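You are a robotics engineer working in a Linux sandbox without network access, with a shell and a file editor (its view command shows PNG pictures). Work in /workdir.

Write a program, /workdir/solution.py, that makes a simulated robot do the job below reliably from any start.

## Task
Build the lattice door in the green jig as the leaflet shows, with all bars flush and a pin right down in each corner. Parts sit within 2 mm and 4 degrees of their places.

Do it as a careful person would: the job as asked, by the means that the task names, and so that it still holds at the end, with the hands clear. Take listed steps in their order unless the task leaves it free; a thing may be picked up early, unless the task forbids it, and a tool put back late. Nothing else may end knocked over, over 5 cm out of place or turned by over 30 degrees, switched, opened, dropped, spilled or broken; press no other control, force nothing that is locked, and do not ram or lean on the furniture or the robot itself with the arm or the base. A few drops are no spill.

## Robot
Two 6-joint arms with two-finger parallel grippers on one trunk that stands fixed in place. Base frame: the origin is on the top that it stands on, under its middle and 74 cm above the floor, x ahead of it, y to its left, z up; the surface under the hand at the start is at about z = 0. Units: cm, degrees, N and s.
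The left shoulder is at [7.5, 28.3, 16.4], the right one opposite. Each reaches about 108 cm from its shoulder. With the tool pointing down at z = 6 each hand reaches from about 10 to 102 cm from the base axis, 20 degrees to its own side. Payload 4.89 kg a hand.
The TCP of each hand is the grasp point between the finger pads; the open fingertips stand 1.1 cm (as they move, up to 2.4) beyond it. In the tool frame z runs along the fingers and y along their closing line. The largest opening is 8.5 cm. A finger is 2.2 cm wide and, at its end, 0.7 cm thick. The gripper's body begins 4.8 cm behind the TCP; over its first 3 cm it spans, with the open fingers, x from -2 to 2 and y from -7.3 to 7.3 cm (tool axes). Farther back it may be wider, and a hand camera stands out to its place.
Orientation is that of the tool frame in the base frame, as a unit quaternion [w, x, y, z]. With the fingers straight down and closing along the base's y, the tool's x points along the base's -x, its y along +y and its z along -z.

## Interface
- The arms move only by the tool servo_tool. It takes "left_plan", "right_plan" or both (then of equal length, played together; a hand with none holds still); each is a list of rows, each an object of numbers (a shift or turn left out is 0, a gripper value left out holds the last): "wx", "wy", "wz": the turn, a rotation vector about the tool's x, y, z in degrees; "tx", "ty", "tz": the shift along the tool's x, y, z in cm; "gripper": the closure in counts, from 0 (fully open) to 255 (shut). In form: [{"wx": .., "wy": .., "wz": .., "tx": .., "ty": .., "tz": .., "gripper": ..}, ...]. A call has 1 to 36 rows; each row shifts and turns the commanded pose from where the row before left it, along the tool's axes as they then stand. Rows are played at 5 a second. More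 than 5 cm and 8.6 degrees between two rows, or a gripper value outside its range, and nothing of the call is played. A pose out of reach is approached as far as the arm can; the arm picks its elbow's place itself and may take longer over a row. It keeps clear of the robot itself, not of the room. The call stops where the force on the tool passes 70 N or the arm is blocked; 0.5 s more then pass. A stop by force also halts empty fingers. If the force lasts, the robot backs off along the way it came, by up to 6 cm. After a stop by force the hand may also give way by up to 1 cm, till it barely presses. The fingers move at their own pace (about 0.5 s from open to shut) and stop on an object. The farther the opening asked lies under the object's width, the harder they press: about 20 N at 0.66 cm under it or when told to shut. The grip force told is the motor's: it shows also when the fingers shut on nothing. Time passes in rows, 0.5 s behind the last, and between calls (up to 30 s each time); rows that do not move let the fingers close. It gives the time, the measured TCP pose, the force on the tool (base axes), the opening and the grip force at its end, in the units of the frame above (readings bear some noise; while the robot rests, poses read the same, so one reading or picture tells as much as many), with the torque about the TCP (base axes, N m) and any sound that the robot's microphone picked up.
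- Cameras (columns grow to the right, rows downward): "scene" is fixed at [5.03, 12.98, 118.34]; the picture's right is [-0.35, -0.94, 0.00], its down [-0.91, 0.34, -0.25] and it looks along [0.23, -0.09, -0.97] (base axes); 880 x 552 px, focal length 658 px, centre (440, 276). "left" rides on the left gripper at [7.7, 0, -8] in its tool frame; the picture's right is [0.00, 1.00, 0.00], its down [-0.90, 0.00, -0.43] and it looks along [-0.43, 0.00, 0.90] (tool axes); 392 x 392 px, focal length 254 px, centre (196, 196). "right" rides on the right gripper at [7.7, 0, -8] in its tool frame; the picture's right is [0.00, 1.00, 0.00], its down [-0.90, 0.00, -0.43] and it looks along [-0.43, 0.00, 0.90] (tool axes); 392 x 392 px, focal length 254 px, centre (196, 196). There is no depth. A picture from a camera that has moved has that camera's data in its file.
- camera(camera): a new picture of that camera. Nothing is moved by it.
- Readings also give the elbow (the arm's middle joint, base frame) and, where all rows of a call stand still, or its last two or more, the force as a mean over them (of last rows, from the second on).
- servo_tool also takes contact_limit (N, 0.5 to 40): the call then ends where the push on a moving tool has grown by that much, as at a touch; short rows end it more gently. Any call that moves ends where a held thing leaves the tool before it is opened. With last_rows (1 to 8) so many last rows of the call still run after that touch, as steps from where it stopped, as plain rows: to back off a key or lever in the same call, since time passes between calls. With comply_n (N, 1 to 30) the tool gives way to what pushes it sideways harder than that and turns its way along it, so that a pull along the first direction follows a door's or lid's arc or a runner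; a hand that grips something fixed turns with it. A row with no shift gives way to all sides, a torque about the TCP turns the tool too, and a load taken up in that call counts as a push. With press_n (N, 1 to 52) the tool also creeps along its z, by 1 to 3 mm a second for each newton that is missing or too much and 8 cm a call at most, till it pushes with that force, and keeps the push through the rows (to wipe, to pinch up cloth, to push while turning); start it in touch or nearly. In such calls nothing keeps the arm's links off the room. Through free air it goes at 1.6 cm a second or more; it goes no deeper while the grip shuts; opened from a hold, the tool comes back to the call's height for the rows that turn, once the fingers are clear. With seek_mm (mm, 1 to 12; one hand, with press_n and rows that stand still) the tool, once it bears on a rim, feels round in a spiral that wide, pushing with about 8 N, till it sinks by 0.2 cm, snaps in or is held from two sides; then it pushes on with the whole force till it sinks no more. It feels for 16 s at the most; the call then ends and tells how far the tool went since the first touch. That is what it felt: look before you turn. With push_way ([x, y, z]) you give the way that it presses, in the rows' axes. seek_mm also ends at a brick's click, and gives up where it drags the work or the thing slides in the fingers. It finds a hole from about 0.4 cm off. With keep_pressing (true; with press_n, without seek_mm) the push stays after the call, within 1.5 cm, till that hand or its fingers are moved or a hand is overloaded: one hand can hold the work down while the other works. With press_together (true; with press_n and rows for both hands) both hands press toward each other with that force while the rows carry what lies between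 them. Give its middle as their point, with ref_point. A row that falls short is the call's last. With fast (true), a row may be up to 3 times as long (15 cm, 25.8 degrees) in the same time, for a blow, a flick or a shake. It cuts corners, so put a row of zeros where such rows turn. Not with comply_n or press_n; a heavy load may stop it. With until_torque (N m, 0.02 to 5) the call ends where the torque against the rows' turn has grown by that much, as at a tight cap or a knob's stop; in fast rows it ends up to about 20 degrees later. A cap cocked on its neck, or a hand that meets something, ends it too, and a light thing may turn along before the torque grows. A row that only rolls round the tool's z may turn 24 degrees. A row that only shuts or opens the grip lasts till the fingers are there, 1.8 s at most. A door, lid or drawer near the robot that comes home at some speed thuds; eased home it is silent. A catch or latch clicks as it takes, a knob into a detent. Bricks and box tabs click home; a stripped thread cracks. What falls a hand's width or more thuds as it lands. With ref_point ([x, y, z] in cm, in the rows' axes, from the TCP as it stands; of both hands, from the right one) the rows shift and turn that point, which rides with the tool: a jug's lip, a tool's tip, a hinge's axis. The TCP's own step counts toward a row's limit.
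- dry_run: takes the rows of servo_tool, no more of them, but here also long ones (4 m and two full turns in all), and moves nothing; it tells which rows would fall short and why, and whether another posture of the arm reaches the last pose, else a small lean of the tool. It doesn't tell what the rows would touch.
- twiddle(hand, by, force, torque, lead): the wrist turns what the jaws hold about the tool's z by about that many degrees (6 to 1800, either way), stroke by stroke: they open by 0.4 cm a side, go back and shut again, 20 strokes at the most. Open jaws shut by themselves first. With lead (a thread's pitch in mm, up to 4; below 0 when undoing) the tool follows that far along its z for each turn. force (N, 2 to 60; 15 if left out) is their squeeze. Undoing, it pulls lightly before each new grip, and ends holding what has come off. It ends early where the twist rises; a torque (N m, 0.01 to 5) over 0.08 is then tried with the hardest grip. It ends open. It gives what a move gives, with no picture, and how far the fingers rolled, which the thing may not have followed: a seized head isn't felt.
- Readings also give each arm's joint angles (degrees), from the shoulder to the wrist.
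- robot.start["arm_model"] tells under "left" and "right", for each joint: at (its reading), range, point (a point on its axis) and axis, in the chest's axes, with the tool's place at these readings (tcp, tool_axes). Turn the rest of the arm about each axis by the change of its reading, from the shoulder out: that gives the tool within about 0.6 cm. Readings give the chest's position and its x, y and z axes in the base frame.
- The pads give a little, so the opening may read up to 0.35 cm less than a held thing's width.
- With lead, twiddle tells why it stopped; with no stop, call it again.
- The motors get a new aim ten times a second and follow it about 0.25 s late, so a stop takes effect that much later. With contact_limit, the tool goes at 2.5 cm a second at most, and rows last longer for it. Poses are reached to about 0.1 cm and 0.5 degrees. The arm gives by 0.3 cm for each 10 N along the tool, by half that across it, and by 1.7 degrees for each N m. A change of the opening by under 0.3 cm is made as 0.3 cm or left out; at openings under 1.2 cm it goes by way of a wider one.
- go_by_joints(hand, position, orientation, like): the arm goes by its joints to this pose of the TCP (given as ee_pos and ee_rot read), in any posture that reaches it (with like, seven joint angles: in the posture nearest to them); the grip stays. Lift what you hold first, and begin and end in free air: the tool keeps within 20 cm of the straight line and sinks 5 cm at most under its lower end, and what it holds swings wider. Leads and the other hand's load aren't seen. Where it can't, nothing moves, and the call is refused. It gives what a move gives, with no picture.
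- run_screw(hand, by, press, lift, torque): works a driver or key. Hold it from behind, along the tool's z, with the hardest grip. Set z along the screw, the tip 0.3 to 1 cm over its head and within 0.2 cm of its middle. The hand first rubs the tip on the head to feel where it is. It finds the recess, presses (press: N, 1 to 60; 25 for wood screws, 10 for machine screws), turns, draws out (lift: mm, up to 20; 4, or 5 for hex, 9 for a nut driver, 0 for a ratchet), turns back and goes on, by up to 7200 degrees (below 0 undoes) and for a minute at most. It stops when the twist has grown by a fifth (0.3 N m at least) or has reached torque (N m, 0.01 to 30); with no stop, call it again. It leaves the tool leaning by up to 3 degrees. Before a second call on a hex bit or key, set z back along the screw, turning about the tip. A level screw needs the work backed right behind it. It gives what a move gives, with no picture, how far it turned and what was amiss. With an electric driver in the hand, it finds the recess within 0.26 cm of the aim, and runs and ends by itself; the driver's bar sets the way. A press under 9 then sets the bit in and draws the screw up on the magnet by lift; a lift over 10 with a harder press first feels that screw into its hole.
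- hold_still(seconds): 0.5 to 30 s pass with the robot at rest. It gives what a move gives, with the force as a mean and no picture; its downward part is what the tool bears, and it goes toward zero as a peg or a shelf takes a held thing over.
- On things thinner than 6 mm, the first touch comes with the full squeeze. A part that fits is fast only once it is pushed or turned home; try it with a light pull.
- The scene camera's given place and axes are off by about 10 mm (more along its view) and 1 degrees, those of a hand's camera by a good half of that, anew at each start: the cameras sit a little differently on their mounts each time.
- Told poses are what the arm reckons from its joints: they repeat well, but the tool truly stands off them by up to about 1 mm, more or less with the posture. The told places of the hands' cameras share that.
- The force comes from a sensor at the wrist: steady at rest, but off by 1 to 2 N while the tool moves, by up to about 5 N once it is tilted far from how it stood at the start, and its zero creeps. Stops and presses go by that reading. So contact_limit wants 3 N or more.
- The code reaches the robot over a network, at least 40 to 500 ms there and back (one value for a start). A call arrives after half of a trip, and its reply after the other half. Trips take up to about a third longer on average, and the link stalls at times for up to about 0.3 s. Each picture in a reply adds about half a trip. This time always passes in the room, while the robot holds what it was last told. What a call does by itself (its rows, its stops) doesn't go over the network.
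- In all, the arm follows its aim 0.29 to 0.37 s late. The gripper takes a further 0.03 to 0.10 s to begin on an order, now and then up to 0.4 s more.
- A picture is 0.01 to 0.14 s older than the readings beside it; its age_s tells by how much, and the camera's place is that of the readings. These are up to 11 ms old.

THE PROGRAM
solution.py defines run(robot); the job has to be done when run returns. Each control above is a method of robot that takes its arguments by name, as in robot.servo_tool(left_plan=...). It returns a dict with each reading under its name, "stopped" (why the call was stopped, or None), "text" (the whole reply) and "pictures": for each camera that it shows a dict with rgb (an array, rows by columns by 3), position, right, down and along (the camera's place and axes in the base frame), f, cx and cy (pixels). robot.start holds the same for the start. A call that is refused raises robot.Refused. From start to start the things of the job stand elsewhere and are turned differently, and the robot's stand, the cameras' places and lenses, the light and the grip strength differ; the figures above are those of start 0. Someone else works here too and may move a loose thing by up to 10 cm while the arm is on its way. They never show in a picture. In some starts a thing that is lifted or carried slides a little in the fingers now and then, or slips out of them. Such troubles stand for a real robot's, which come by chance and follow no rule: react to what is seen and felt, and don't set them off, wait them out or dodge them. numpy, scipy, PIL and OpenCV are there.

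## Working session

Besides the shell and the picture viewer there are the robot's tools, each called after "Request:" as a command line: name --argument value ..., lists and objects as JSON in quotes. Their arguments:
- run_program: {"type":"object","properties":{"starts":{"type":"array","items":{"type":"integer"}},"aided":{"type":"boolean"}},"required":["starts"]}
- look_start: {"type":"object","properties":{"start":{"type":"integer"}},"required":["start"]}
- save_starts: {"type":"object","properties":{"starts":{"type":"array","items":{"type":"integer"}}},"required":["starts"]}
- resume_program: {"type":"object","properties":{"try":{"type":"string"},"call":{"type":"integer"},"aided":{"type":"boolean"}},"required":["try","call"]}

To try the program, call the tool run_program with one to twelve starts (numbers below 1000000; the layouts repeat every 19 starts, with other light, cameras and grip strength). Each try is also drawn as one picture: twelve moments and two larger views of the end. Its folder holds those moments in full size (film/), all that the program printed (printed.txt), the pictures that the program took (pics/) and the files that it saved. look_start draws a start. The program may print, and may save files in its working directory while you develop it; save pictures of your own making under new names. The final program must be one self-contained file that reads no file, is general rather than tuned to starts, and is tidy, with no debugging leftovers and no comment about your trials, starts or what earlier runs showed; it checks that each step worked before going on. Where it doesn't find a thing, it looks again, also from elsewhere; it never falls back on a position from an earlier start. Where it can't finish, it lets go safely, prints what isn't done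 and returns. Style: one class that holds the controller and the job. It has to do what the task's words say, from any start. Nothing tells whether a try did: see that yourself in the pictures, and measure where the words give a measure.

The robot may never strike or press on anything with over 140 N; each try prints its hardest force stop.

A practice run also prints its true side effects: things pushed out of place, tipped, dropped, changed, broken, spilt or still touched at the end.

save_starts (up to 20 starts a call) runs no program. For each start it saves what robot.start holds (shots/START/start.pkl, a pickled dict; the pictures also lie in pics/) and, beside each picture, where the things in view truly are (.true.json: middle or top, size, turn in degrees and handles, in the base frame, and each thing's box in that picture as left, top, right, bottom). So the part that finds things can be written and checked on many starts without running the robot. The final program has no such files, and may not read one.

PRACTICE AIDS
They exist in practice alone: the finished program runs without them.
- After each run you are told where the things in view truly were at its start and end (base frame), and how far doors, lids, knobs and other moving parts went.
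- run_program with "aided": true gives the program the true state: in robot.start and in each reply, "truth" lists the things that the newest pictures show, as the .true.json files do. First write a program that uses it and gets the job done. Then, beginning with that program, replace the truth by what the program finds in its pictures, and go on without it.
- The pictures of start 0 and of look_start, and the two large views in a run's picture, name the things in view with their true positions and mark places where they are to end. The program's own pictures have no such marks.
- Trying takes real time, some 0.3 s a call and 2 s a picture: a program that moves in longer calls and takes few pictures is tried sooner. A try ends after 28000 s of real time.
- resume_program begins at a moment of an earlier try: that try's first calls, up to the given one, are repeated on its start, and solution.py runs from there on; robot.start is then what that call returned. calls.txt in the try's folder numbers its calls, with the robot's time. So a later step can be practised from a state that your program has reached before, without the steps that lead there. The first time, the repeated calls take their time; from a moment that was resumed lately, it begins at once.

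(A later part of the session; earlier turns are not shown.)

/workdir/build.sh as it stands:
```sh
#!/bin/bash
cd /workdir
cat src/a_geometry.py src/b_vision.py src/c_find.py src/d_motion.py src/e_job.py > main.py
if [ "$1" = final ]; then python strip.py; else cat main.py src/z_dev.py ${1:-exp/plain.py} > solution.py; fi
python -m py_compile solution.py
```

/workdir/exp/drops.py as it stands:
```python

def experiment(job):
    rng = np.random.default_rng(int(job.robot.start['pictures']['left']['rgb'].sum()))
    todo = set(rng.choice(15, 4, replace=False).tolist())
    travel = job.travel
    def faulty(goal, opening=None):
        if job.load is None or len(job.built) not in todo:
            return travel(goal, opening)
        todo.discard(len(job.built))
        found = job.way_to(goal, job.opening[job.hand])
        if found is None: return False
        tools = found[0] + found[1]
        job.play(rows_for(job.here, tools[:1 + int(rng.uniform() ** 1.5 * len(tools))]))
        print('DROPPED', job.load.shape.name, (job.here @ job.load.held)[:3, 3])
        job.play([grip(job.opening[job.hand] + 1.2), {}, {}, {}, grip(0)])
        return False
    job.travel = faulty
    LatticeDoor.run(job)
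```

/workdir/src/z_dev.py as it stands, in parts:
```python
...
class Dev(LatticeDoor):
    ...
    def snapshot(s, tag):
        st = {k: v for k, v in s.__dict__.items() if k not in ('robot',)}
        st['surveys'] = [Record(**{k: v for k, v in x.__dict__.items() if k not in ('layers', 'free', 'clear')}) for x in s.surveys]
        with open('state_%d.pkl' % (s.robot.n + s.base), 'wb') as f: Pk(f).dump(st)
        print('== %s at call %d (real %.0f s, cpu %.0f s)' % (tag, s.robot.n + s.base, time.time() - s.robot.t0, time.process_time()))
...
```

```bash
cd /workdir && sed -n 1,330p src/e_job.py
```

```text
# ---------------------------------------------------------------- the job

PARKING = {'left': frame(51, 33, 58) @ DOWN, 'right': frame(51, -33, 58) @ DOWN}
SURVEY = {'left': [(46, 30), (28, 14), (30, 38), (40, 58)],
          'right': [(48, -50), (28, -56), (24, -36), (16, -18), (20, 2), (46, 12), (46, -20)]}
CLOSE_SURVEY = [(46, 8), (48, 32), (48, 56), (30, 62), (14, 62), (28, 42), (30, 12), (18, 26), (8, 12)]
TRAVEL_HEIGHT = 5.4
FINGER_PLAY = 0.7
CREEP = 0.2
WORST_GRASP = 45
PLATE_TOP, FRAME_TOP = 1.2, 3.0


class LatticeDoor:
    """The controller of both arms and the job of building the door."""

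    def __init__(self, robot):
        self.robot = robot
        self.tool, self.opening = {}, {}
        self.take_in(robot.start)
        self.mount = dict.fromkeys(BASES, CAMERA_MOUNT)
        self.cast, self.jig, self.table = {}, {}, {}
        self.leaflet = frame(48, 0)
        self.hand = 'right'
        self.load = None
        self.surveys, self.leads, self.taken = [], {}, []
        self.holders, self.built, self.failed_grasps = [], [], []

    def note(self, *words):
        print('   ', *words)

    # ------------------------------------------------------------ moving

    def take_in(self, reply):
        for hand in BASES:
            w, x, y, z = reply[f'{hand}_ee_rot']
            self.tool[hand] = rigid(reply[f'{hand}_ee_pos'], Rotation.from_quat((x, y, z, w)).as_matrix())
            self.opening[hand] = reply[f'{hand}_grip_width']
        return reply

    @property
    def here(self):
        return self.tool[self.hand]

    def play(self, rows, **options):
        """Plays rows with the working hand, in several calls if need be. Returns the last reply."""
        for begin in range(0, len(rows), 36):
            reply = self.take_in(self.robot.servo_tool(**{f'{self.hand}_plan': rows[begin:begin + 36]}, **options))
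            if reply['stopped']:
                break
        return reply

    def path(self, poses, stride=4.0):
        """The tool poses, one for each row, from the first pose straight through the others."""
        return list(path_through([unwound(self.hand, pose) for pose in poses], stride))

    def is_at(self, goal, within=0.5):
        error = step_between(self.here, goal)
        return norm(error[:3]) < within and norm(error[3:]) < 4 * within

    def move(self, goal, stride):
        self.play(rows_for(self.here, self.path([self.here, goal], stride)))

    def approach(self, near, goal, force):
        """Goes to a pose near the goal and creeps on to the goal, unless something is touched."""
        tools = self.path([self.here, near], 2) + self.path([near, goal], CREEP)
        self.play(rows_for(self.here, tools), contact_limit=force)

    def height_at(self, tool):
        """How high the lowest point of the hand and its load is at a tool pose."""
        return lowest(tool[None], balls_of(self.opening[self.hand], self.load))[0]

    def travel_height(self):
        """The height that clears the work. A held bar is given room to tip in the fingers."""
        return TRAVEL_HEIGHT + (0.2 * self.load.shape.half[0] if self.load else 0)

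    def can_follow(self, tools, opening):
        """Whether the arm can follow these tool poses. Where that is in doubt, the robot is asked."""
        if slack(self.hand, np.array(tools), opening).min() > 5:
            return True
        rows = rows_for(self.here, tools[::-1 - len(tools) // 36][::-1])
        if self.load is None:
            rows[0].update(grip(opening))
        return 'fall short' not in self.robot.dry_run(**{f'{self.hand}_plan': rows})['text']

    def lift_by(self, rise):
        """The tool poses of a lift: straight up, or back along the fingers where the robot is in the way."""
        here = self.here
        back = here @ frame(z=-rise / max(-here[2, 2], 0.5))
        for poses in ([raised(here, rise)], [raised(here, 2), raised(back, 2)], [back]):
            tools = self.path([here, *poses], 2.2)
            if self.can_follow(tools, self.opening[self.hand]):
                return tools
        return self.path([here, here @ frame(z=-3)], 2.2)

    def way_to(self, goal, opening, then=()):
        """The tool poses of a lift clear of the work and those of a way from there to the goal, after
        which the arm can go on through further poses; or None."""
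        rise = min(self.travel_height(), self.height_at(goal)) - self.height_at(self.here)
        lift = self.lift_by(rise) if rise > 0.3 else []
        widest = max(opening, self.opening[self.hand])
        for caution in (0, 0.1, 2):
            way = list(route(self.hand, [self.here, *lift][-1], goal, caution,
                             lambda tools: room(self.hand, tools, widest, self.load, self.leaflet)))
            if self.can_follow([*lift, *way, *then], opening):
                return lift, way
        return None

    def travel(self, goal, opening=None):
        """Goes to the goal round whatever is in the way, setting the opening if one is given.
        Tells whether the hand arrived."""
        found = self.way_to(goal, self.opening[self.hand] if opening is None else opening)
        if found is None:
            return False
        lift, way = found
        rows = rows_for(self.here, lift + way)
        if opening is not None:
            rows[len(lift)].update(grip(opening))
        self.play(rows)
        return self.is_at(goal)

    def handiest(self, tools):
        """The index of the tool pose that is easiest to go to."""
        costs = awkwardness(self.hand, tools, self.opening[self.hand], self.leaflet)
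        return np.argmin(costs + np.abs(twist_of(self.hand, tools) - twist_of(self.hand, self.here)) / 100)

    def park(self):
        """Takes the working hand high up, out of the other's way."""
        for _ in range(3):
            if self.travel(PARKING[self.hand], WIDE_OPEN):
                return
            self.move(self.here @ frame(z=-5), 2)
        raise RuntimeError(f'the {self.hand} hand could not be taken out of the way')

    def work_with(self, hand):
        """Makes this hand the working one, with the other parked."""
        if hand != self.hand:
            self.park()
            self.hand = hand

    def press(self, rows, force):
        return self.play(rows, press_n=force, push_way=(-self.here[2, :3]).tolist())

    def touch(self, place, force):
        """Presses the shut fingertips on a place from above. Returns the height at which they rest."""
        turn = self.here[:3, :3]
        corner = turn @ (FINGER_HALF_WIDTH * np.clip(-10 * turn[2, 0], -1, 1), 0, tip_length(0))
        goal = rigid(place + (0, 0, 0.25) - corner, turn)
        self.approach(rigid((*goal[:2, 3], self.here[2, 3]), turn), goal, force)
        for _ in range(4):
            before = self.here[2, 3]
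            reply = self.press([{}] * 5, force)
            if reply[f'{self.hand}_force'][2] > 0.4 * force or before - self.here[2, 3] < 0.05:
                break
        return self.here[2, 3] + corner[2]

    # ------------------------------------------------------------ looking

    def shoot(self):
        """A new picture of the hand's camera. Its axes tell the tool's more finely than the readings."""
        hand = self.hand
        picture = self.robot.camera(camera=hand)['pictures'][hand]
        axes = Rotation.from_matrix(np.transpose([picture[name] for name in ('right', 'down', 'along')]))
        self.tool[hand] = tool = rigid(self.here[:3, 3], axes.as_matrix() @ CAMERA_MOUNT[:3, :3].T)
        rgb = np.asarray(picture['rgb'], np.float32)
        if hand not in self.cast:
            self.cast[hand] = colour_cast(rgb)
        shot = Record(hand=hand, tool=tool, camera=tool @ self.mount[hand], opening=self.opening[hand],
                      f=picture['f'], centre=np.array([picture['cx'], picture['cy']]) - 0.5,
                      layers=colour_layers(rgb, self.cast[hand]))
        shot.free = shot.clear = free_view(shot, 3 if hand in self.jig else 16)
        return shot

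    def look(self, target, distance, yaw=None, pitch=10, unlike=None):
        """Takes a picture of the target from the easy pose that is most like the one asked."""
        if yaw is None:
            yaw = wrist_of(self.hand, frame(*target))[1]
        choices = np.array(list(product(range(-165, 181, 15), (0, 12, -12, 24, 36, 48), (0, 5, 10))))
        tools = np.array([view_pose(target, distance + c[2], yaw + c[0], pitch + c[1]) for c in choices])
        costs = np.abs(choices) @ (1 / 40, 1 / 12, 1 / 4) + awkwardness(self.hand, tools, WIDE_OPEN, self.leaflet)
        costs += 5 * np.maximum(TRAVEL_HEIGHT - lowest(tools, hand_balls(WIDE_OPEN)), 0)
        if unlike is not None:
            apart = norm((tools @ CAMERA_MOUNT)[:, :3, 2] - unlike.camera[:3, 2], axis=1)
            costs += 30 * np.maximum(0.6 - apart, 0)
        for tool in tools[np.argsort(costs)[[0, 6, 25, 80]]]:
            if self.travel(tool, WIDE_OPEN):
                break
        return self.shoot()

    def locate_jig(self, turn):
        """The jig's rough pose, or None, and the pictures that were taken to find it."""
        shots = []
        for x, y in ((36, 0), (36, 18), (36, -18), (46, 0), (26, 0)):
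            shots.append(self.look((x, y, 0), 48, turn, 15))
            rough = find_jig(shots)
            if rough is not None:
                break
        return rough, shots

    def calibrate(self):
        """Measures the jig, the camera's true place on the hand, and at what height the hand feels the table."""
        hand = self.hand
        for turn in (0, 15, -15):
            rough, shots = self.locate_jig(turn)
            if rough is None:
                continue
            self.leaflet = frame(rough[0, 3] + 17, rough[1, 3])
            shots.append(self.look(rough[:3, 3], 34, turn - 50, 15))
            for u, v, yaw in ((-1, 1, -80), (-1, -1, -25), (1, -1, 25), (1, 1, 80)):
                shots.append(self.look(placed(rough, (12.5 * u, 8.5 * v, PLATE_TOP)), 19, turn + yaw, 5))
            jig = fit(shots, JIG, rough, (3, 3, 0.001, 0.03, 0.03, 3), coarse_to_fine(JIG, 24), mount_spread=(1,) * 6)
            self.note(hand, step_between(np.eye(4), jig), score_of(shots, JIG, jig),
                      step_between(shots[0].tool @ CAMERA_MOUNT, shots[0].camera))
            if score_of(shots, JIG, jig) > 0.6 and self.travel(frame(*jig[:2, 3], 4.8, yaw=60) @ DOWN, 0):
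                self.table[hand] = self.touch(placed(jig, (0, 0, PLATE_TOP)), 6) - PLATE_TOP
                self.note('table', self.table[hand])
                if abs(self.table[hand]) < 0.5:
                    self.jig[hand], self.mount[hand] = jig, inv(shots[0].tool) @ shots[0].camera
                    self.surveys += shots[:-4]
                    return
        raise RuntimeError('the jig could not be measured')

    def survey(self):
        """Looks over the working hand's side of the table. As long as the leaflet
        has not been seen, the hands keep out of all the room beyond the jig."""
        self.surveys += [self.look((x, y, 0), 38, pitch=20) for x, y in SURVEY[self.hand]]
        leaflet = find_leaflet(self.surveys, self.jig[self.hand])
        self.leaflet = self.leaflet if leaflet is None else leaflet
        self.note('leaflet', None if leaflet is None else step_between(np.eye(4), leaflet))

    def survey_again(self, turn):
        """Forgets all leads and looks over the whole table from nearer, with the hands turned."""
        self.surveys, self.leads, self.taken = [], {}, []
        for hand in (self.hand, OTHER[self.hand]):
            self.work_with(hand)
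            for x, y in CLOSE_SURVEY:
                spot = (x, y * SIDES[hand], 0)
                self.surveys.append(self.look(spot, 29, wrist_of(hand, frame(*spot))[1] + turn))

    def known(self):
        """The jig, the pins' holder, and what is built."""
        jig = self.jig[self.hand]
        return [(JIG, jig), *self.holders] + [(shape, jig @ place) for shape, place in self.built]

    def leads_in(self, shots, shape, middle, radius):
        """Rough poses of loose parts of this shape round a place, with scores, the likeliest first."""
        seated_pins = [pose for kind, pose in self.known() if kind is PIN]
        found = find_parts(shots, shape, middle, radius)
        self.note('leads', [(round(float(a), 2), *p[:2, 3].round(1).tolist(), round(yaw_of(p))) for a, p in found])
        return [(score, pose) for score, pose in found
                if score > 0.25 and gap_to_leaflet(self.leaflet, pose[:3, 3]) > 0 and gap_to_stand(pose[:3, 3]) > 1
                and all(mismatch(PIN, pose, pin) > 2 for pin in seated_pins)]

    def next_lead(self, shape, turns):
        """The rough pose of a part that has not been tried, or None. If need be, the table
        is surveyed again, which uses up one of the turns."""
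        while True:
            if shape.name not in self.leads:
                shots = singled_out(self.surveys, shape, self.known() + self.taken)
                found = self.leads_in(shots, shape, (35, 0), 68)
                self.leads[shape.name] = [pose for score, pose in found if score > 0.4 * found[0][0]]
            if self.leads[shape.name]:
                return self.leads[shape.name].pop(0)
            if not turns:
                return None
            self.survey_again(turns.pop())

    def search_near(self, shape, spot):
        """Looks round a place for a part that has gone astray, and makes it the next lead."""
        spot = np.array([*spot[:2], 1])
        heading = wrist_of(self.hand, frame(*spot))[1]
        shots = [self.look(spot, 34, heading + turn, 8) for turn in (-60, 60)]
        found = [self.leads_in(singled_out([shot], shape, self.known()), shape, spot[:2], 24) for shot in shots]
        old = self.leads.setdefault(shape.name, [])
        new = []
        for _, pose in sorted(sum(found, []), key=lambda pair: norm(pair[1][:2, 3] - spot[:2]) / 60 - pair[0]):
            if all(mismatch(shape, pose, other) > 2.5 for other in old + new):
                new.append(pose)
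        old[:0] = new[:2]

    def sight(self, shape, lead, distance, yaw, pitch):
        """Takes a picture of a lead. Returns it with the rough poses of the parts that it may be."""
        shots = singled_out([self.look(lead[:3, 3], distance, yaw, pitch)], shape, self.known())
        found = self.leads_in(shots, shape, lead[:2, 3], 12)
        found.sort(key=lambda pair: mismatch(shape, pair[1], lead) / 25 - pair[0])
        return shots, [pose for _, pose in found[:2]] or [lead]

    def loose_score(self, shots, shape, pose):
        """How well the pictures show a part at a pose; 0 for one that is built in or would lie inside the jig."""
        known = self.known()
        if (any(kind is shape and norm(place[:3, 3] - pose[:3, 3]) < 0.7 for kind, place in known)
                or inside(placed(pose, spine_of(shape)), known[:1]).any()):
            return 0
        self.note('seen', step_between(np.eye(4), pose), round(score_of(shots, shape, pose, known), 2))
        return score_of(shots, shape, pose, known)

    def examine_bar(self, shape, lead):
        """Measures a bar at or near a lead; of several, the topmost. Returns its pose and the pictures, or None."""
        heading, known = wrist_of(self.hand, lead)[1], self.known()
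        yaw = heading + wrapped(2 * (yaw_of(lead) - heading)) / 2
        shots, roughs = self.sight(shape, lead, shape.half[0] + 12, yaw, 20)
        pose = resting_bar(shots, shape, roughs[0], known)
        if self.loose_score(shots, shape, pose) > 0.72:
            return pose, shots
        shots += singled_out([self.look(roughs[0][:3, 3], shape.half[0] + 14, yaw + 90, 0, shots[0])], shape, known)
        choices = [(0.1, resting_bar(shots, shape, pose, known))]
        for rough in roughs:
            pose = propped_bar(shots, shape, rough, known)
            choices.append((max(pose[2, 3] - 1.5 * shape.half[2], 0) / 4, pose))
        scored = [(bonus + score, pose) for bonus, pose in choices
                  if (score := self.loose_score(shots, shape, pose)) > 0.52]
        return (max(scored, key=lambda pair: pair[0])[1], shots) if scored else None

    def examine_pin(self, lead):
        """Measures a pin at or near a lead. Returns its pose and the pictures, or None."""
        heading, known = wrist_of(self.hand, lead)[1], self.known()
        first, roughs = self.sight(PIN, lead, 20, heading + 40, 0)
        for rough in roughs:
            shots = first + singled_out([self.look(rough[:3, 3], 18, heading - 40, 0, first[0])], PIN, known)
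            pose = resting_pin(shots, rough, known)
            if pose is not None and self.loose_score(shots, PIN, pose) > 0.55:
                return pose, shots
        return None

    # ------------------------------------------------------------ taking a part

    def grasp_costs(self, hand, shape, pose, shots, place):
        """For each way to hold a part, a cost that grows as it is awkward for the hand, meets other things,
```

```bash
cd /workdir && sed -n 331,640p src/e_job.py
```

```text
        has failed before or does not serve the part's place."""
        grasps, costs, widths = grasps_of(shape)
        tools = pose @ grasps
        costs += np.abs(wrapped(twist_of(hand, tools) - twist_of(hand, self.tool[hand]))) / 200
        costs += 10 * sum(likeness(tools, tool) for tool in self.failed_grasps)
        for width in np.unique(widths):
            these, opening = widths == width, width + FINGER_PLAY
            costs[these] += np.max([awkwardness(hand, raised(tools[these], height), opening, self.leaflet)
                                    for height in (0, rise_for(pose))], axis=0)
            these &= costs < WORST_GRASP
            if these.any():
                costs[these] += obstruction(tools[these], opening, shots, self.known())
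        best, others = np.split(np.argsort(costs), [60])
        at_place = np.min([awkwardness(hand, end @ grasps[best], 3, self.leaflet)
                           for end in equal_places(shape, self.jig[hand] @ place)], axis=0)
        costs[best] += at_place.clip(0, 12) * [can_seat(shape, grasp) for grasp in grasps[best]]
        costs[others] = np.inf
        return costs

    def choose_grasp(self, shape, pose, costs):
        """The grasp of least cost, in the part's frame, that the working hand can get to; or None."""
        grasps, _, widths = grasps_of(shape)
        tools = pose @ grasps
        for _ in range(10):
            choice = costs.argmin()
            tool = tools[choice]
            if costs[choice] > WORST_GRASP:
                break
            if self.way_to(standoff(tool), widths[choice] + FINGER_PLAY, (tool, raised(tool, rise_for(pose)))):
                self.note('grasp', costs[choice], step_between(DOWN, grasps[choice]))
                return grasps[choice]
            costs += 2 * (norm(tools[:, :3] - tool[:3], axis=(1, 2)) < 1)
            costs[choice] = np.inf
        self.note('no grasp', np.sort(costs)[:4])
        return None

    def close_on(self, tool, width):
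        """Goes in to a grasp and shuts the fingers. Tells whether they hold something of this width."""
        start = self.here
        self.approach(tool @ frame(z=-2.2), tool, 6)
        if self.is_at(tool):
            self.note('at grasp', step_between(tool, self.here))
            self.play([grip(0)])
            if abs(self.opening[self.hand] - width) < 0.3:
                return True
            self.play([grip(max(width, self.opening[self.hand]) + FINGER_PLAY)])
        self.move(start, 2)
        return False

    def pick(self, shape, pose, shots, grasp):
        """Takes the part, after a last look at it. Tells whether it is in the hand."""
        width, known = width_in(shape, grasp), self.known()
        if not self.travel(standoff(pose @ grasp), width + FINGER_PLAY):
            return False
        shot = self.shoot()
        spread = (0.1, 0.1, 0.03, 0.3, 0.3, 0.01) if shape is PIN else (0.2, 0.2, 0.02, 0.1, 0.1, 0.5)
        pose = fit([*shots, shot], shape, pose, spread, coarse_to_fine(shape, 0), known)
        self.note('late look', score_of([shot], shape, pose, known, unseen=1))
        if score_of([shot], shape, pose, known, unseen=1) < 0.35 or not self.close_on(pose @ grasp, width):
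            return False
        error = step_between(pose @ grasp, self.here) * (1, 0, 1, 0, 1, 0)
        self.load = Record(shape=shape, held=inv(grasp @ pose_of(error)))
        self.taken.append((shape, pose))
        return True

    def fetch(self, shape, lead, place):
        """Takes the part at or near a lead with the hand that suits it. Tells whether it is in the hand."""
        hands = sorted(BASES, key=lambda hand: norm(lead[:2, 3] - BASES[hand]) + 30 * (hand != self.hand))
        for attempt in range(7):
            self.work_with(hands[0])
            seen = self.examine_pin(lead) if shape is PIN else self.examine_bar(shape, lead)
            grasp = None
            if seen is not None:
                lead, shots = seen
                costs = {hand: self.grasp_costs(hand, shape, lead, shots, place) for hand in hands}
                hands.sort(key=lambda hand: costs[hand].min() + 10 * (hand != self.hand))
                self.note('costs', {hand: round(float(costs[hand].min()), 1) for hand in hands})
                if hands[0] != self.hand:
                    continue
                grasp = self.choose_grasp(shape, lead, costs[self.hand])
            if grasp is None:
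                hands.pop(0)
                if not hands or (seen is None and attempt == 0):
                    break
            elif self.pick(shape, lead, shots, grasp):
                return True
            else:
                self.failed_grasps.append(lead @ grasp)
        return False

    # ------------------------------------------------------------ holding a part

    def holds(self):
        """Whether the part is still in the hand. A lost one is forgotten."""
        if self.load and self.opening[self.hand] < width_in(self.load.shape, inv(self.load.held)) - 0.35:
            self.load = None
        return self.load is not None

    def measure_load(self):
        """Measures how the part sits in the fingers. Tells whether that is about as it was thought to."""
        shot, shape = self.shoot(), self.load.shape
        if shape is PIN:
            return True
        guess = shot.tool @ self.load.held
        pose = held_bar(shot, shape, guess)
        turned = fit_any_face([shot], shape, pose, (0.05, 0.05, 0.05, 0.1, 0.1, 0.1), 0)
        self.note('in hand', step_between(guess, pose), round(score_of([shot], shape, pose, unseen=1), 2),
                  step_between(pose, turned)[3:].round(), round(merit_of([shot], shape, turned) - merit_of([shot], shape, pose), 2))
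        if (merit_of([shot], shape, turned) > merit_of([shot], shape, pose) + 0.3
                and abs(width_in(shape, inv(turned) @ shot.tool) - shot.opening) < 0.35):
            pose = turned
        self.load.held = inv(shot.tool) @ pose
        change = step_between(guess, pose)
        return norm(change[:3]) < 0.5 and norm(change[3:]) < 3

    def carry(self, ends):
        """Brings the held part over the handiest of these poses. Returns that one, or None if it did not get there."""
        tools = ends @ inv(self.load.held)
        choice = self.handiest(tools)
        arrived = self.travel(raised(tools[choice], self.travel_height() - self.height_at(tools[choice])))
        return ends[choice] if self.holds() and arrived else None

    def hand_over(self):
        """Passes the held bar to the other hand, which takes it by a neighbouring face."""
        giver, taker, load = self.hand, OTHER[self.hand], self.load
        grasps, costs, widths = grasps_of(load.shape)
        own = inv(load.held)
        square = np.abs(grasps[:, 1:3, 2] @ unit(own[1:3, 2])) < 0.3
        apart = np.abs(grasps[:, 0, 3] - own[0, 3]) - 2.4 * abs(own[0, 2]) > 4.5
        choices = np.flatnonzero(square & apart & (np.abs(grasps[:, 0, 2]) < 0.1))
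        poses = np.array([meeting_pose(giver, own, grasp) for grasp in grasps[choices]])
        costs = (costs[choices] + awkwardness(giver, poses @ own, 3, self.leaflet)
                 + awkwardness(taker, poses @ grasps[choices], 3, self.leaflet))
        grasp, width = grasps[choices][costs.argmin()], widths[choices][costs.argmin()]
        self.note('hand over', costs.min(), step_between(DOWN, own), step_between(DOWN, grasp))
        if not (self.travel(poses[costs.argmin()] @ own) and self.holds() and self.measure_load()):
            return
        pose = self.here @ load.held
        self.hand, self.load = taker, None
        passed = self.travel(standoff(pose @ grasp, 5), width + 2) and self.close_on(pose @ grasp, width)
        if passed:
            load.held, self.hand = inv(self.here) @ pose, giver
            self.play([grip(self.opening[giver] + 2)])
            self.move(self.here @ frame(z=-6), 2)
        self.work_with(taker if passed else giver)
        self.load = load

    def let_go(self):
        """Opens the fingers and draws them off the part."""
        load, self.load = self.load, None
        top = placed(self.here @ load.held, corners_of(np.outer(load.shape.half, (-1, 1))))[:, 2].max()
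        rise = top + 0.6 - lowest(self.here[None], hand_balls(0)[:4])[0]
        lift = rows_for(self.here, self.path([self.here, raised(self.here, rise)], 1.2))
        self.play([grip(self.opening[self.hand] + FINGER_PLAY), *lift])

    def set_down(self):
        """Lays the held part down gently in the middle of the jig, a lattice bar across the frame,
        and makes it the next lead. Tells whether it was still in the hand for that."""
        shape = self.load.shape
        if shape is PIN:
            ends = [frame(yaw=yaw, pitch=pitch) @ frame(yaw=spin)
                    for yaw, pitch, spin in product(range(0, 360, 30), (0, 90, 180), (0, 180))]
        else:
            ends = [frame(yaw=yaw + 90 * (shape.colour == 'wood'), roll=roll)
                    for yaw, roll in product((0, 180), (0, 90, 180, 270))]
        self.carry(self.jig[self.hand] @ np.array(ends))
        if not self.holds():
            return False
        floor = raised(self.here, -self.height_at(self.here))
        self.approach(raised(floor, min(FRAME_TOP + 1.5, self.height_at(self.here))), floor, 4)
        self.leads.setdefault(shape.name, []).insert(0, self.here @ self.load.held)
        self.let_go()
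        return True

    # ------------------------------------------------------------ seating a part

    def insert(self, end):
        """Lowers the held part into its place, feeling round where it catches. Returns how far it stays short."""
        shape, held = self.load.shape, self.load.held
        goal = end @ inv(held)
        spare = max(0, FRAME_TOP + 0.15 - lowest(goal[None], hand_balls(0))[0]) if shape is PIN else 0
        entry = FRAME_TOP - (end[2, 3] - shape.half[2])
        self.approach(raised(goal, entry + 0.5), raised(goal, spare - 0.1), 7)
        self.note('down', step_between(end, self.here @ held), spare)
        for radius in (0.12, 0.2, 0.3):
            short = self.here[2, 3] - goal[2, 3]
            if not spare + (0.5 if shape is PIN else 0.12) < short < entry + 0.6 or not self.holds():
                break
            if shape is PIN:
                self.play([{}] * 4, press_n=10, seek_mm=3 + 10 * radius, push_way=(-self.here[2, :3]).tolist())
            else:
                self.press(rows_for(goal, [end @ offset @ inv(held) for offset in wiggle(radius, 2 * radius, 2)]), 7)
            self.note('wiggled', step_between(end, self.here @ held))
        return self.here[2, 3] - goal[2, 3] - spare

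    def is_flush(self, shape, target):
        """Presses on the part from above, and tells whether its top is as low as it has to be.
        A short bar is pressed between two long ones."""
        along = np.copysign(1.9, placed(inv(target), self.here[:3, 3])[0]) if shape is SHORT_BAR else 0
        top = placed(target, (along, 0, shape.half[2]))
        self.play([grip(0)])
        height = self.touch(top, 10) - self.table[self.hand] - top[2]
        self.note('top', height)
        return abs(height) < 0.14

    def shows_in_place(self, shots, shape, target):
        """Whether the pictures show a part in its place."""
        others = [(kind, pose) for kind, pose in self.known() if not np.allclose(pose, target)]
        pose = fit(shots, shape, target, (0.05, 0.05, 0.1, 0.3, 0.5, 0.2), coarse_to_fine(shape, 0), others)
        self.note('in place', shape.name, step_between(target, pose), round(share_seen(shots, shape, pose, others), 2))
        return share_seen(shots, shape, pose, others) > 0.55

    def lies_in_place(self, shape, place):
        """Whether a part is in its place, by a close look and a touch."""
        target = self.jig[self.hand] @ place
        if not self.shows_in_place([self.look(target[:3, 3], shape.half.max() + 14, pitch=20)], shape, target):
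            return False
        tools = np.array([frame(*target[:2, 3], TRAVEL_HEIGHT + tip_length(0), yaw_of(target) + turn) @ DOWN
                          for turn in range(0, 360, 30 if shape is PIN else 180)])
        return self.travel(tools[self.handiest(tools)], 0) and self.is_flush(shape, target)

    def seat(self, shape, place):
        """Puts the held part into its place. Tells whether it is there; if not, it is the next lead."""
        tries = 0
        for _ in range(9):
            target, grasp = self.jig[self.hand] @ place, inv(self.load.held)
            if shape is not PIN and not by_its_top(grasp):
                self.hand_over()
            elif not can_seat(shape, grasp) or tries == 3:
                break
            elif (end := self.carry(equal_places(shape, target))) is not None and self.measure_load():
                tries += 1
                if self.insert(end) < 0.7 and self.holds():
                    self.let_go()
                    if self.is_flush(shape, target):
                        return True
            if not self.holds():
                break
        if self.holds() and self.set_down():
            return False
        spot = self.here[:3, 3]
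        if self.lies_in_place(shape, place):
            return True
        self.search_near(shape, spot)
        return False

    # ------------------------------------------------------------ the whole job

    def prepare(self):
        """Parks both hands, then has each get to know the jig and its side of the table."""
        plans = {f'{hand}_plan': rows_for(self.tool[hand], wound(np.linspace(
            unwound(hand, self.tool[hand]), unwound(hand, PARKING[hand]), 21)[1:])) for hand in BASES}
        self.take_in(self.robot.servo_tool(**plans))
        for hand in ('right', 'left'):
            self.work_with(hand)
            self.calibrate()
            self.survey()
        self.holders = find_holders(self.surveys, self.known())
        self.note('holders', [step_between(np.eye(4), pose) for _, pose in self.holders])

    def install(self, shape, place):
        """Finds a part of this shape and seats it in its place in the jig."""
        turns = [-45, 45]
        for _ in range(24):
            lead = self.next_lead(shape, turns)
            if lead is None:
                break
            if self.fetch(shape, lead, place) and self.seat(shape, place):
                self.built.append((shape, place))
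                return
        raise RuntimeError(f'no {shape.name} could be found and seated')

    def inspect(self):
        """Looks over the finished door, and puts back any part that has left its place."""
        jig = self.jig[self.hand]
        shots = [self.look(placed(jig, (x, 0, FRAME_TOP)), 24, yaw, 15) for x, yaw in ((-7, -35), (7, 35))]
        for shape, place in STEPS:
            if not self.shows_in_place(shots, shape, jig @ place) and not self.lies_in_place(shape, place):
                self.built = [step for step in self.built if step[1] is not place]
                self.install(shape, place)

    def run(self):
        """Builds the door. If that fails, lays down what is held and tells what is not done."""
        try:
            self.prepare()
            for shape, place in STEPS:
                self.install(shape, place)
            self.inspect()
            self.park()
            print('The door is built.')
        except (RuntimeError, self.robot.Refused) as problem:
            missing = [shape.name for shape, place in STEPS if all(place is not done for _, done in self.built)]
            print(f'Stopped: {problem}. Not in place: {", ".join(missing) or "nothing"}.')
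            with suppress(RuntimeError, self.robot.Refused):
                if self.holds():
                    self.set_down()
                self.park()


def run(robot):
    LatticeDoor(robot).run()
```

```bash
cd /workdir && sed -i "s/if k not in ('robot',)/if k not in ('robot', 'travel')/" src/z_dev.py && ./build.sh exp/drops.py && grep -n "'travel'" solution.py && cat chk.py lg.sh ev.sh seg.sh && ls runs | tail -30
```

```text
1646:        st = {k: v for k, v in s.__dict__.items() if k not in ('robot', 'travel')}
exec(open('lib.py').read())
run=int(sys.argv[1])
for d in sorted(glob.glob('runs/%03d_start*'%run),key=lambda d:int(d.split('start')[1])):
    st=int(d.split('start')[1]); R=load((run,st)); jig=R['jig']['right']
    T=[t for s in R['shots'][-2:] for t in s['truth'] or []]
    worst=[];miss=[]
    for shape,place in STEPS:
        tgt=jig@place; c=[t for t in T if t['name']==NAMES[shape.name]]
        if not c: miss.append(shape.name); continue
        t=min(c,key=lambda t:norm(np.array(t['centre'])-tgt[:3,3]))
        e=np.array(t['centre'])-tgt[:3,3]
        if norm(e)>1: miss.append(shape.name); continue
        worst.append((norm(e[:2]),abs(e[2]),min(t['tilt'],180-t['tilt']) if shape is PIN else t['tilt']))
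    log=open(d+'/log.txt').read()
    ins=[float(l.split()[-1]) for l in log.split('\n') if 'in place' in l][-15:]
    tops=[float(l.split()[-1]) for l in log.split('\n') if l.startswith('    top')]
    print(st,'seen',len(worst),'miss',miss,'worst xy,z,tilt',np.max(worst,axis=0),'min final score',min(ins),'tops',np.round([min(tops),max(tops)],2),len(tops))
#!/bin/bash
# lg.sh RUN START : condensed log
grep -v '^  #' runs/$1_start$2/log.txt | cut -c1-${3:-170}
#!/bin/bash
# notable events
grep -n 'STOPPED\|out of reach\|REFUSED\|no grasp\|hand over\|propped\|Error\|^==' runs/$1_start$2/log.txt | sed 's/F=\[[^]]*\] T=\[[^]]*\]//' | cut -c1-${3:-230}
#!/bin/bash
sed -n "$3,$4p" runs/$1_start$2/log.txt | sed 's/ T=\[[^]]*\]//; s/STOPPED stopped in \(row [0-9]*\)[^:]*: the force on the tool changed.*/TOUCH \1/' | cut -c1-${5:-175}
025_start33
025_start34
025_start35
025_start36
025_start37
025_start38
025_start39
025_start40
025_start41
025_start42
025_start43
026_start1004
026_start14
026_start2
026_start35
026_start5
026_start9
027_start1004
028_start1006
028_start1007
028_start1008
028_start1009
028_start1010
028_start1011
028_start1012
028_start1013
028_start1014
028_start1016
028_start1017
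028_start1018
```

Request:
run_program --starts '[1006,1007,1008,1009,1010,1011]' --aided true

```text
start 1006: the program ran to its end; ended at 709 s after 361 calls; force stops 0; side effects: none; picture: runs/029_start1006/film.png
truly, at the start (base frame, cm): long frame stile middle [26.8, 21.7, 0.9], turned 7.0 degrees; short frame rail middle [42.1, -21.4, 0.9], turned 178.0 degrees; long frame stile middle [36.6, 29.2, 0.9], turned -1.0 degrees; short frame rail middle [31.3, -52.2, 0.9], turned -178.0 degrees; long lattice bar middle [37.5, 33.4, 0.6], turned 0.0 degrees; long lattice bar middle [45.5, 37.7, 0.6], turned 177.0 degrees; long lattice bar middle [36.1, 49.8, 0.6], turned -145.0 degrees; short lattice bar middle [36.5, -28.6, 0.6], turned -25.0 degrees; short lattice bar middle [38.1, -37.7, 0.6], turned 4.0 degrees; short lattice bar middle [29.5, -43.4, 0.6], turned 14.0 degrees; short lattice bar middle [49.9, 2.1, 0.6], turned -105.0 degrees; corner pin middle [24.1, -19.8, 1.6], turned -76.0 degrees; corner pin middle [24.0, -29.2, 2.0], turned -90.0 degrees; corner pin middle [24.0, -32.8, 2.0], turned -90.0 degrees; leaflet middle [67.6, 2.5, 13.3], turned -84.0 degrees
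truly, at the end (base frame, cm): long frame stile middle [43.7, 0.0, 2.1], turned -90.0 degrees; short frame rail middle [35.0, 13.7, 2.1], turned 0.0 degrees; long frame stile middle [26.3, 0.0, 2.1], turned 90.0 degrees; short frame rail middle [35.0, -13.7, 2.1], turned -180.0 degrees; long lattice bar middle [35.0, 0.0, 2.4], turned -90.0 degrees; long lattice bar middle [38.8, -0.1, 2.4], turned 90.0 degrees; long lattice bar middle [31.3, 0.0, 2.4], turned 90.0 degrees; short lattice bar middle [35.0, -8.5, 2.4], turned 0.0 degrees; short lattice bar middle [35.1, 8.3, 2.4], turned 0.0 degrees; short lattice bar middle [35.0, -4.5, 2.4], turned 0.0 degrees; short lattice bar middle [35.0, 4.4, 2.4], turned -180.0 degrees; corner pin middle [43.7, -13.7, 2.8], turned -74.0 degrees; corner pin middle [43.7, 13.7, 2.8], turned -46.0 degrees
built 15 ['  #361 r[15]  t=709 p=[50.75, -33.24, 57.84] F=[0.0, -0.3, 0.2] T=[0.05, -0.01, -0.02] w=8.52/0.2  ', 'The door is built.', 'real 2638.355283021927 calls 361']

start 1007: the program ran to its end; ended at 818 s after 370 calls; force stops 0; side effects: none; picture: runs/029_start1007/film.png
truly, at the start (base frame, cm): long frame stile middle [28.6, 32.2, 0.9], turned 175.0 degrees; short frame rail middle [40.6, -14.2, 0.9], turned -22.0 degrees; long frame stile middle [37.0, 38.0, 0.9], turned 0.0 degrees; short frame rail middle [9.5, -22.0, 0.9], turned 107.0 degrees; long lattice bar middle [41.1, 43.2, 0.6], turned -174.0 degrees; long lattice bar middle [35.9, 48.1, 0.6], turned 1.0 degrees; long lattice bar middle [39.5, 55.0, 0.6], turned -16.0 degrees; short lattice bar middle [34.7, -21.8, 0.6], turned 1.0 degrees; short lattice bar middle [39.5, -26.2, 0.6], turned 6.0 degrees; short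 lattice bar middle [35.0, -39.6, 0.6], turned 104.0 degrees; short lattice bar middle [54.5, 6.6, 0.6], turned 101.0 degrees; leaflet middle [70.5, 15.0, 13.3], turned -90.0 degrees
truly, at the end (base frame, cm): long frame stile middle [43.7, 10.0, 2.1], turned -90.0 degrees; short frame rail middle [35.0, 23.7, 2.1], turned 0.0 degrees; long frame stile middle [26.3, 10.0, 2.1], turned 90.0 degrees; short frame rail middle [35.0, -3.7, 2.1], turned 180.0 degrees; long lattice bar middle [31.2, 10.0, 2.4], turned 90.0 degrees; long lattice bar middle [38.8, 10.0, 2.4], turned -90.0 degrees; long lattice bar middle [35.0, 10.0, 2.4], turned -90.0 degrees; short lattice bar middle [35.1, 5.5, 2.4], turned 0.0 degrees; short lattice bar middle [35.1, 18.3, 2.4], turned 0.0 degrees; short lattice bar middle [35.0, 14.3, 2.4], turned 180.0 degrees; short lattice bar middle [35.1, 1.6, 2.4], turned 0.0 degrees
built 15 ['  #370 r[17]  t=818 p=[50.95, -33.12, 58.03] F=[0.4, -0.9, 0.3] T=[0.15, 0.05, -0.03] w=8.53/0.0  ', 'The door is built.', 'real 2814.226138830185 calls 370']

start 1008: the program ran to its end; ended at 2023 s after 744 calls; force stops 0; side effects: none; picture: runs/029_start1008/film.png
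truly, at the start (base frame, cm): long frame stile middle [29.2, 31.6, 0.9], turned -4.0 degrees; short frame rail middle [13.4, -15.6, 0.9], turned 100.0 degrees; long frame stile middle [36.4, 38.5, 0.9], turned -3.0 degrees; short frame rail middle [45.2, -14.5, 0.9], turned -1.0 degrees; long lattice bar middle [40.4, 43.7, 0.6], turned -3.0 degrees; long lattice bar middle [32.5, 48.3, 0.6], turned 4.0 degrees; long lattice bar middle [20.3, 59.7, 0.6], turned 145.0 degrees; short lattice bar middle [43.2, -20.7, 0.6], turned -13.0 degrees; short lattice bar middle [41.5, -30.8, 0.6], turned -31.0 degrees; short lattice bar middle [38.3, -43.9, 0.6], turned 174.0 degrees; short lattice bar middle [51.7, 6.6, 0.6], turned -76.0 degrees; corner pin middle [24.0, -19.2, 2.0], turned -90.0 degrees; corner pin middle [24.0, -22.8, 2.0], turned -90.0 degrees; corner pin middle [28.1, -32.0, 1.6], turned 95.0 degrees; leaflet middle [69.1, 14.1, 13.3], turned -84.0 degrees; setting block middle [69.0, 62.0, 1.5], turned -102.0 degrees
truly, at the end (base frame, cm): long frame stile middle [43.7, 10.0, 2.1], turned -90.0 degrees; short frame rail middle [35.0, -3.5, 2.7], turned -179.0 degrees; long frame stile middle [26.3, 10.0, 2.1], turned 90.0 degrees; short frame rail middle [35.0, 9.9, 2.1], turned -90.0 degrees; long lattice bar middle [40.4, 43.7, 0.6], turned -3.0 degrees; long lattice bar middle [32.5, 48.3, 0.6], turned 4.0 degrees; long lattice bar middle [20.3, 59.7, 0.6], turned 145.0 degrees; short lattice bar middle [43.2, -20.7, 0.6], turned -13.0 degrees; short lattice bar middle [41.5, -30.8, 0.6], turned -31.0 degrees; short lattice bar middle [38.3, -43.9, 0.6], turned 174.0 degrees; short lattice bar middle [51.7, 6.6, 0.6], turned -76.0 degrees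; corner pin middle [24.0, -19.2, 2.0], turned -90.0 degrees; corner pin middle [24.0, -22.8, 2.0], turned -90.0 degrees; corner pin middle [28.1, -32.0, 1.6], turned 95.0 degrees
built 2 ['Stopped: no rail could be found and seated. Not in place: rail, rail, pin, pin, pin, pin, long bar, long bar, long bar, short bar, short bar, short bar, short bar.', '  #744 r[13]  t=2023 p=[51.06, -33.0, 57.91] F=[0.2, -1.6, -0.3] T=[0.2, 0.04, 0.05] w=8.51/0.1  ', 'real 7303.415513753891 calls 744']

start 1009: the program ran to its end; ended at 790 s after 423 calls; force stops 0; side effects: none; picture: runs/029_start1009/film.png
truly, at the start (base frame, cm): long frame stile middle [23.3, 21.0, 0.9], turned 11.0 degrees; long frame stile middle [36.0, 29.1, 0.9], turned 0.0 degrees; short frame rail middle [32.8, -21.6, 0.9], turned -2.0 degrees; long lattice bar middle [25.3, 34.6, 0.6], turned 1.0 degrees; long lattice bar middle [27.5, 39.8, 0.6], turned -5.0 degrees; long lattice bar middle [31.5, 49.0, 0.6], turned 169.0 degrees; short lattice bar middle [31.7, -28.3, 0.6], turned 4.0 degrees; short lattice bar middle [45.4, -35.5, 0.6], turned 13.0 degrees; short lattice bar middle [33.7, -48.0, 0.6], turned 69.0 degrees; short lattice bar middle [48.7, -1.8, 0.6], turned -89.0 degrees; corner pin middle [19.0, -29.2, 2.0], turned -90.0 degrees; corner pin middle [19.0, -32.8, 2.0], turned -90.0 degrees; corner pin middle [33.7, -37.6, 1.6], turned -23.0 degrees; leaflet middle [63.4, 3.6, 13.3], turned -93.0 degrees
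truly, at the end (base frame, cm): long frame stile middle [38.7, 0.0, 2.1], turned -90.0 degrees; short frame rail middle [30.0, 13.7, 2.1], turned 0.0 degrees; long frame stile middle [21.3, 0.0, 2.1], turned 90.0 degrees; short frame rail middle [30.0, -13.7, 2.1], turned 180.0 degrees; long lattice bar middle [26.2, 0.0, 2.4], turned -90.0 degrees; long lattice bar middle [33.8, 0.0, 2.4], turned -90.0 degrees; long lattice bar middle [30.0, 0.0, 2.4], turned 90.0 degrees; short lattice bar middle [30.0, 8.4, 2.4], turned 0.0 degrees; short lattice bar middle [30.0, -4.4, 2.4], turned 0.0 degrees; short lattice bar middle [30.1, -8.4, 2.4], turned 180.0 degrees; short lattice bar middle [30.0, 4.4, 2.4], turned 180.0 degrees; corner pin middle [21.3, -13.7, 2.8], turned -176.0 degrees; corner pin middle [38.7, 13.7, 2.8], turned 13.0 degrees; corner pin middle [21.3, 13.7, 2.8], turned -75.0 degrees; corner pin middle [38.7, -13.7, 2.8], turned 22.0 degrees
built 15 ['  #423 r[16]  t=790 p=[50.86, -33.16, 57.93] F=[-0.5, 0.2, -0.3] T=[-0.04, -0.05, 0.02] w=8.51/0.1  ', 'The door is built.', 'real 2905.9761638641357 calls 423']

start 1010: the program ran to its end; ended at 756 s after 368 calls; force stops 0; side effects: none; picture: runs/029_start1010/film.png
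truly, at the start (base frame, cm): long frame stile middle [40.7, 21.3, 0.9], turned 4.0 degrees; short frame rail middle [42.5, -21.3, 0.9], turned 1.0 degrees; long frame stile middle [39.4, 27.4, 0.9], turned 0.0 degrees; short frame rail middle [50.9, -26.3, 0.9], turned 178.0 degrees; long lattice bar middle [33.3, 32.4, 0.6], turned 5.0 degrees; long lattice bar middle [28.1, 40.6, 0.6], turned 2.0 degrees; long lattice bar middle [40.7, 45.1, 0.6], turned 175.0 degrees; short lattice bar middle [48.1, -31.1, 0.6], turned 5.0 degrees; short lattice bar middle [47.2, -37.3, 0.6], turned -174.0 degrees; short lattice bar middle [33.7, -50.7, 0.6], turned 167.0 degrees; short lattice bar middle [51.7, -3.8, 0.6], turned -104.0 degrees; corner pin middle [9.1, -11.2, 1.6], turned -161.0 degrees; corner pin middle [24.0, -25.5, 2.0], turned -72.0 degrees; corner pin middle [24.3, -41.7, 1.6], turned 48.0 degrees; leaflet middle [69.6, 1.6, 13.3], turned -90.0 degrees
truly, at the end (base frame, cm): long frame stile middle [43.7, 0.0, 2.1], turned -90.0 degrees; short frame rail middle [35.0, -13.7, 2.1], turned -180.0 degrees; long frame stile middle [26.3, 0.0, 2.1], turned 90.0 degrees; short frame rail middle [35.0, 13.7, 2.1], turned 0.0 degrees; long lattice bar middle [38.8, 0.0, 2.4], turned -90.0 degrees; long lattice bar middle [35.0, 0.0, 2.4], turned -90.0 degrees; long lattice bar middle [31.2, 0.0, 2.4], turned 90.0 degrees; short lattice bar middle [35.0, -4.4, 2.4], turned 0.0 degrees; short lattice bar middle [35.0, 4.4, 2.4], turned -180.0 degrees; short lattice bar middle [35.0, 8.4, 2.4], turned -180.0 degrees; short lattice bar middle [35.0, -8.4, 2.4], turned -180.0 degrees; corner pin middle [26.3, 13.7, 2.8], turned -15.0 degrees; corner pin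 middle [43.7, 13.7, 2.8], turned -147.0 degrees; corner pin middle [43.7, -13.7, 2.8], turned 122.0 degrees
built 15 ['  #368 r[15]  t=756 p=[50.99, -33.31, 57.84] F=[-0.6, 0.6, -0.2] T=[-0.1, -0.07, 0.0] w=8.53/0.1  ', 'The door is built.', 'real 2695.8653798103333 calls 368']

start 1011: the program ran to its end; ended at 932 s after 446 calls; force stops 0; side effects: none; picture: runs/029_start1011/film.png
truly, at the start (base frame, cm): long frame stile middle [34.0, 7.2, 0.9], turned 177.0 degrees; short frame rail middle [40.7, -36.0, 0.9], turned 8.0 degrees; long frame stile middle [36.6, 12.2, 0.9], turned -1.0 degrees; short frame rail middle [40.0, -43.4, 0.9], turned 2.0 degrees; long lattice bar middle [44.7, 18.1, 0.6], turned -173.0 degrees; long lattice bar middle [31.8, 22.9, 0.6], turned 1.0 degrees; long lattice bar middle [25.6, 27.9, 0.6], turned 178.0 degrees; short lattice bar middle [41.1, -48.7, 0.6], turned 0.0 degrees; short lattice bar middle [38.7, -54.9, 0.6], turned -10.0 degrees; short lattice bar middle [50.6, -63.4, 0.6], turned -6.0 degrees; short lattice bar middle [54.3, -10.7, 0.6], turned -113.0 degrees; corner pin middle [24.0, -40.6, 2.0], turned -90.0 degrees; corner pin middle [24.4, -58.5, 1.6], turned 165.0 degrees; leaflet middle [69.7, -2.9, 13.3], turned -91.0 degrees
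truly, at the end (base frame, cm): long frame stile middle [43.7, -15.0, 2.1], turned -90.0 degrees; short frame rail middle [35.0, -1.3, 2.1], turned 0.0 degrees; long frame stile middle [26.3, -15.0, 2.1], turned 90.0 degrees; short frame rail middle [35.0, -28.7, 2.1], turned 180.0 degrees; long lattice bar middle [38.8, -15.0, 2.4], turned 90.0 degrees; long lattice bar middle [31.2, -15.0, 2.4], turned -90.0 degrees; long lattice bar middle [35.0, -15.0, 2.4], turned 90.0 degrees; short lattice bar middle [35.0, -19.5, 2.4], turned 0.0 degrees; short lattice bar middle [35.0, -10.7, 2.4], turned 0.0 degrees; short lattice bar middle [35.1, -6.7, 2.4], turned 0.0 degrees; short lattice bar middle [35.0, -23.4, 2.4], turned 180.0 degrees
built 15 ['  #446 r[13]  t=932 p=[51.13, -33.19, 57.95] F=[-0.6, 0.8, 0.3] T=[-0.12, -0.08, -0.02] w=8.51/0.0  ', 'The door is built.', 'real 3280.7939343452454 calls 446']
```

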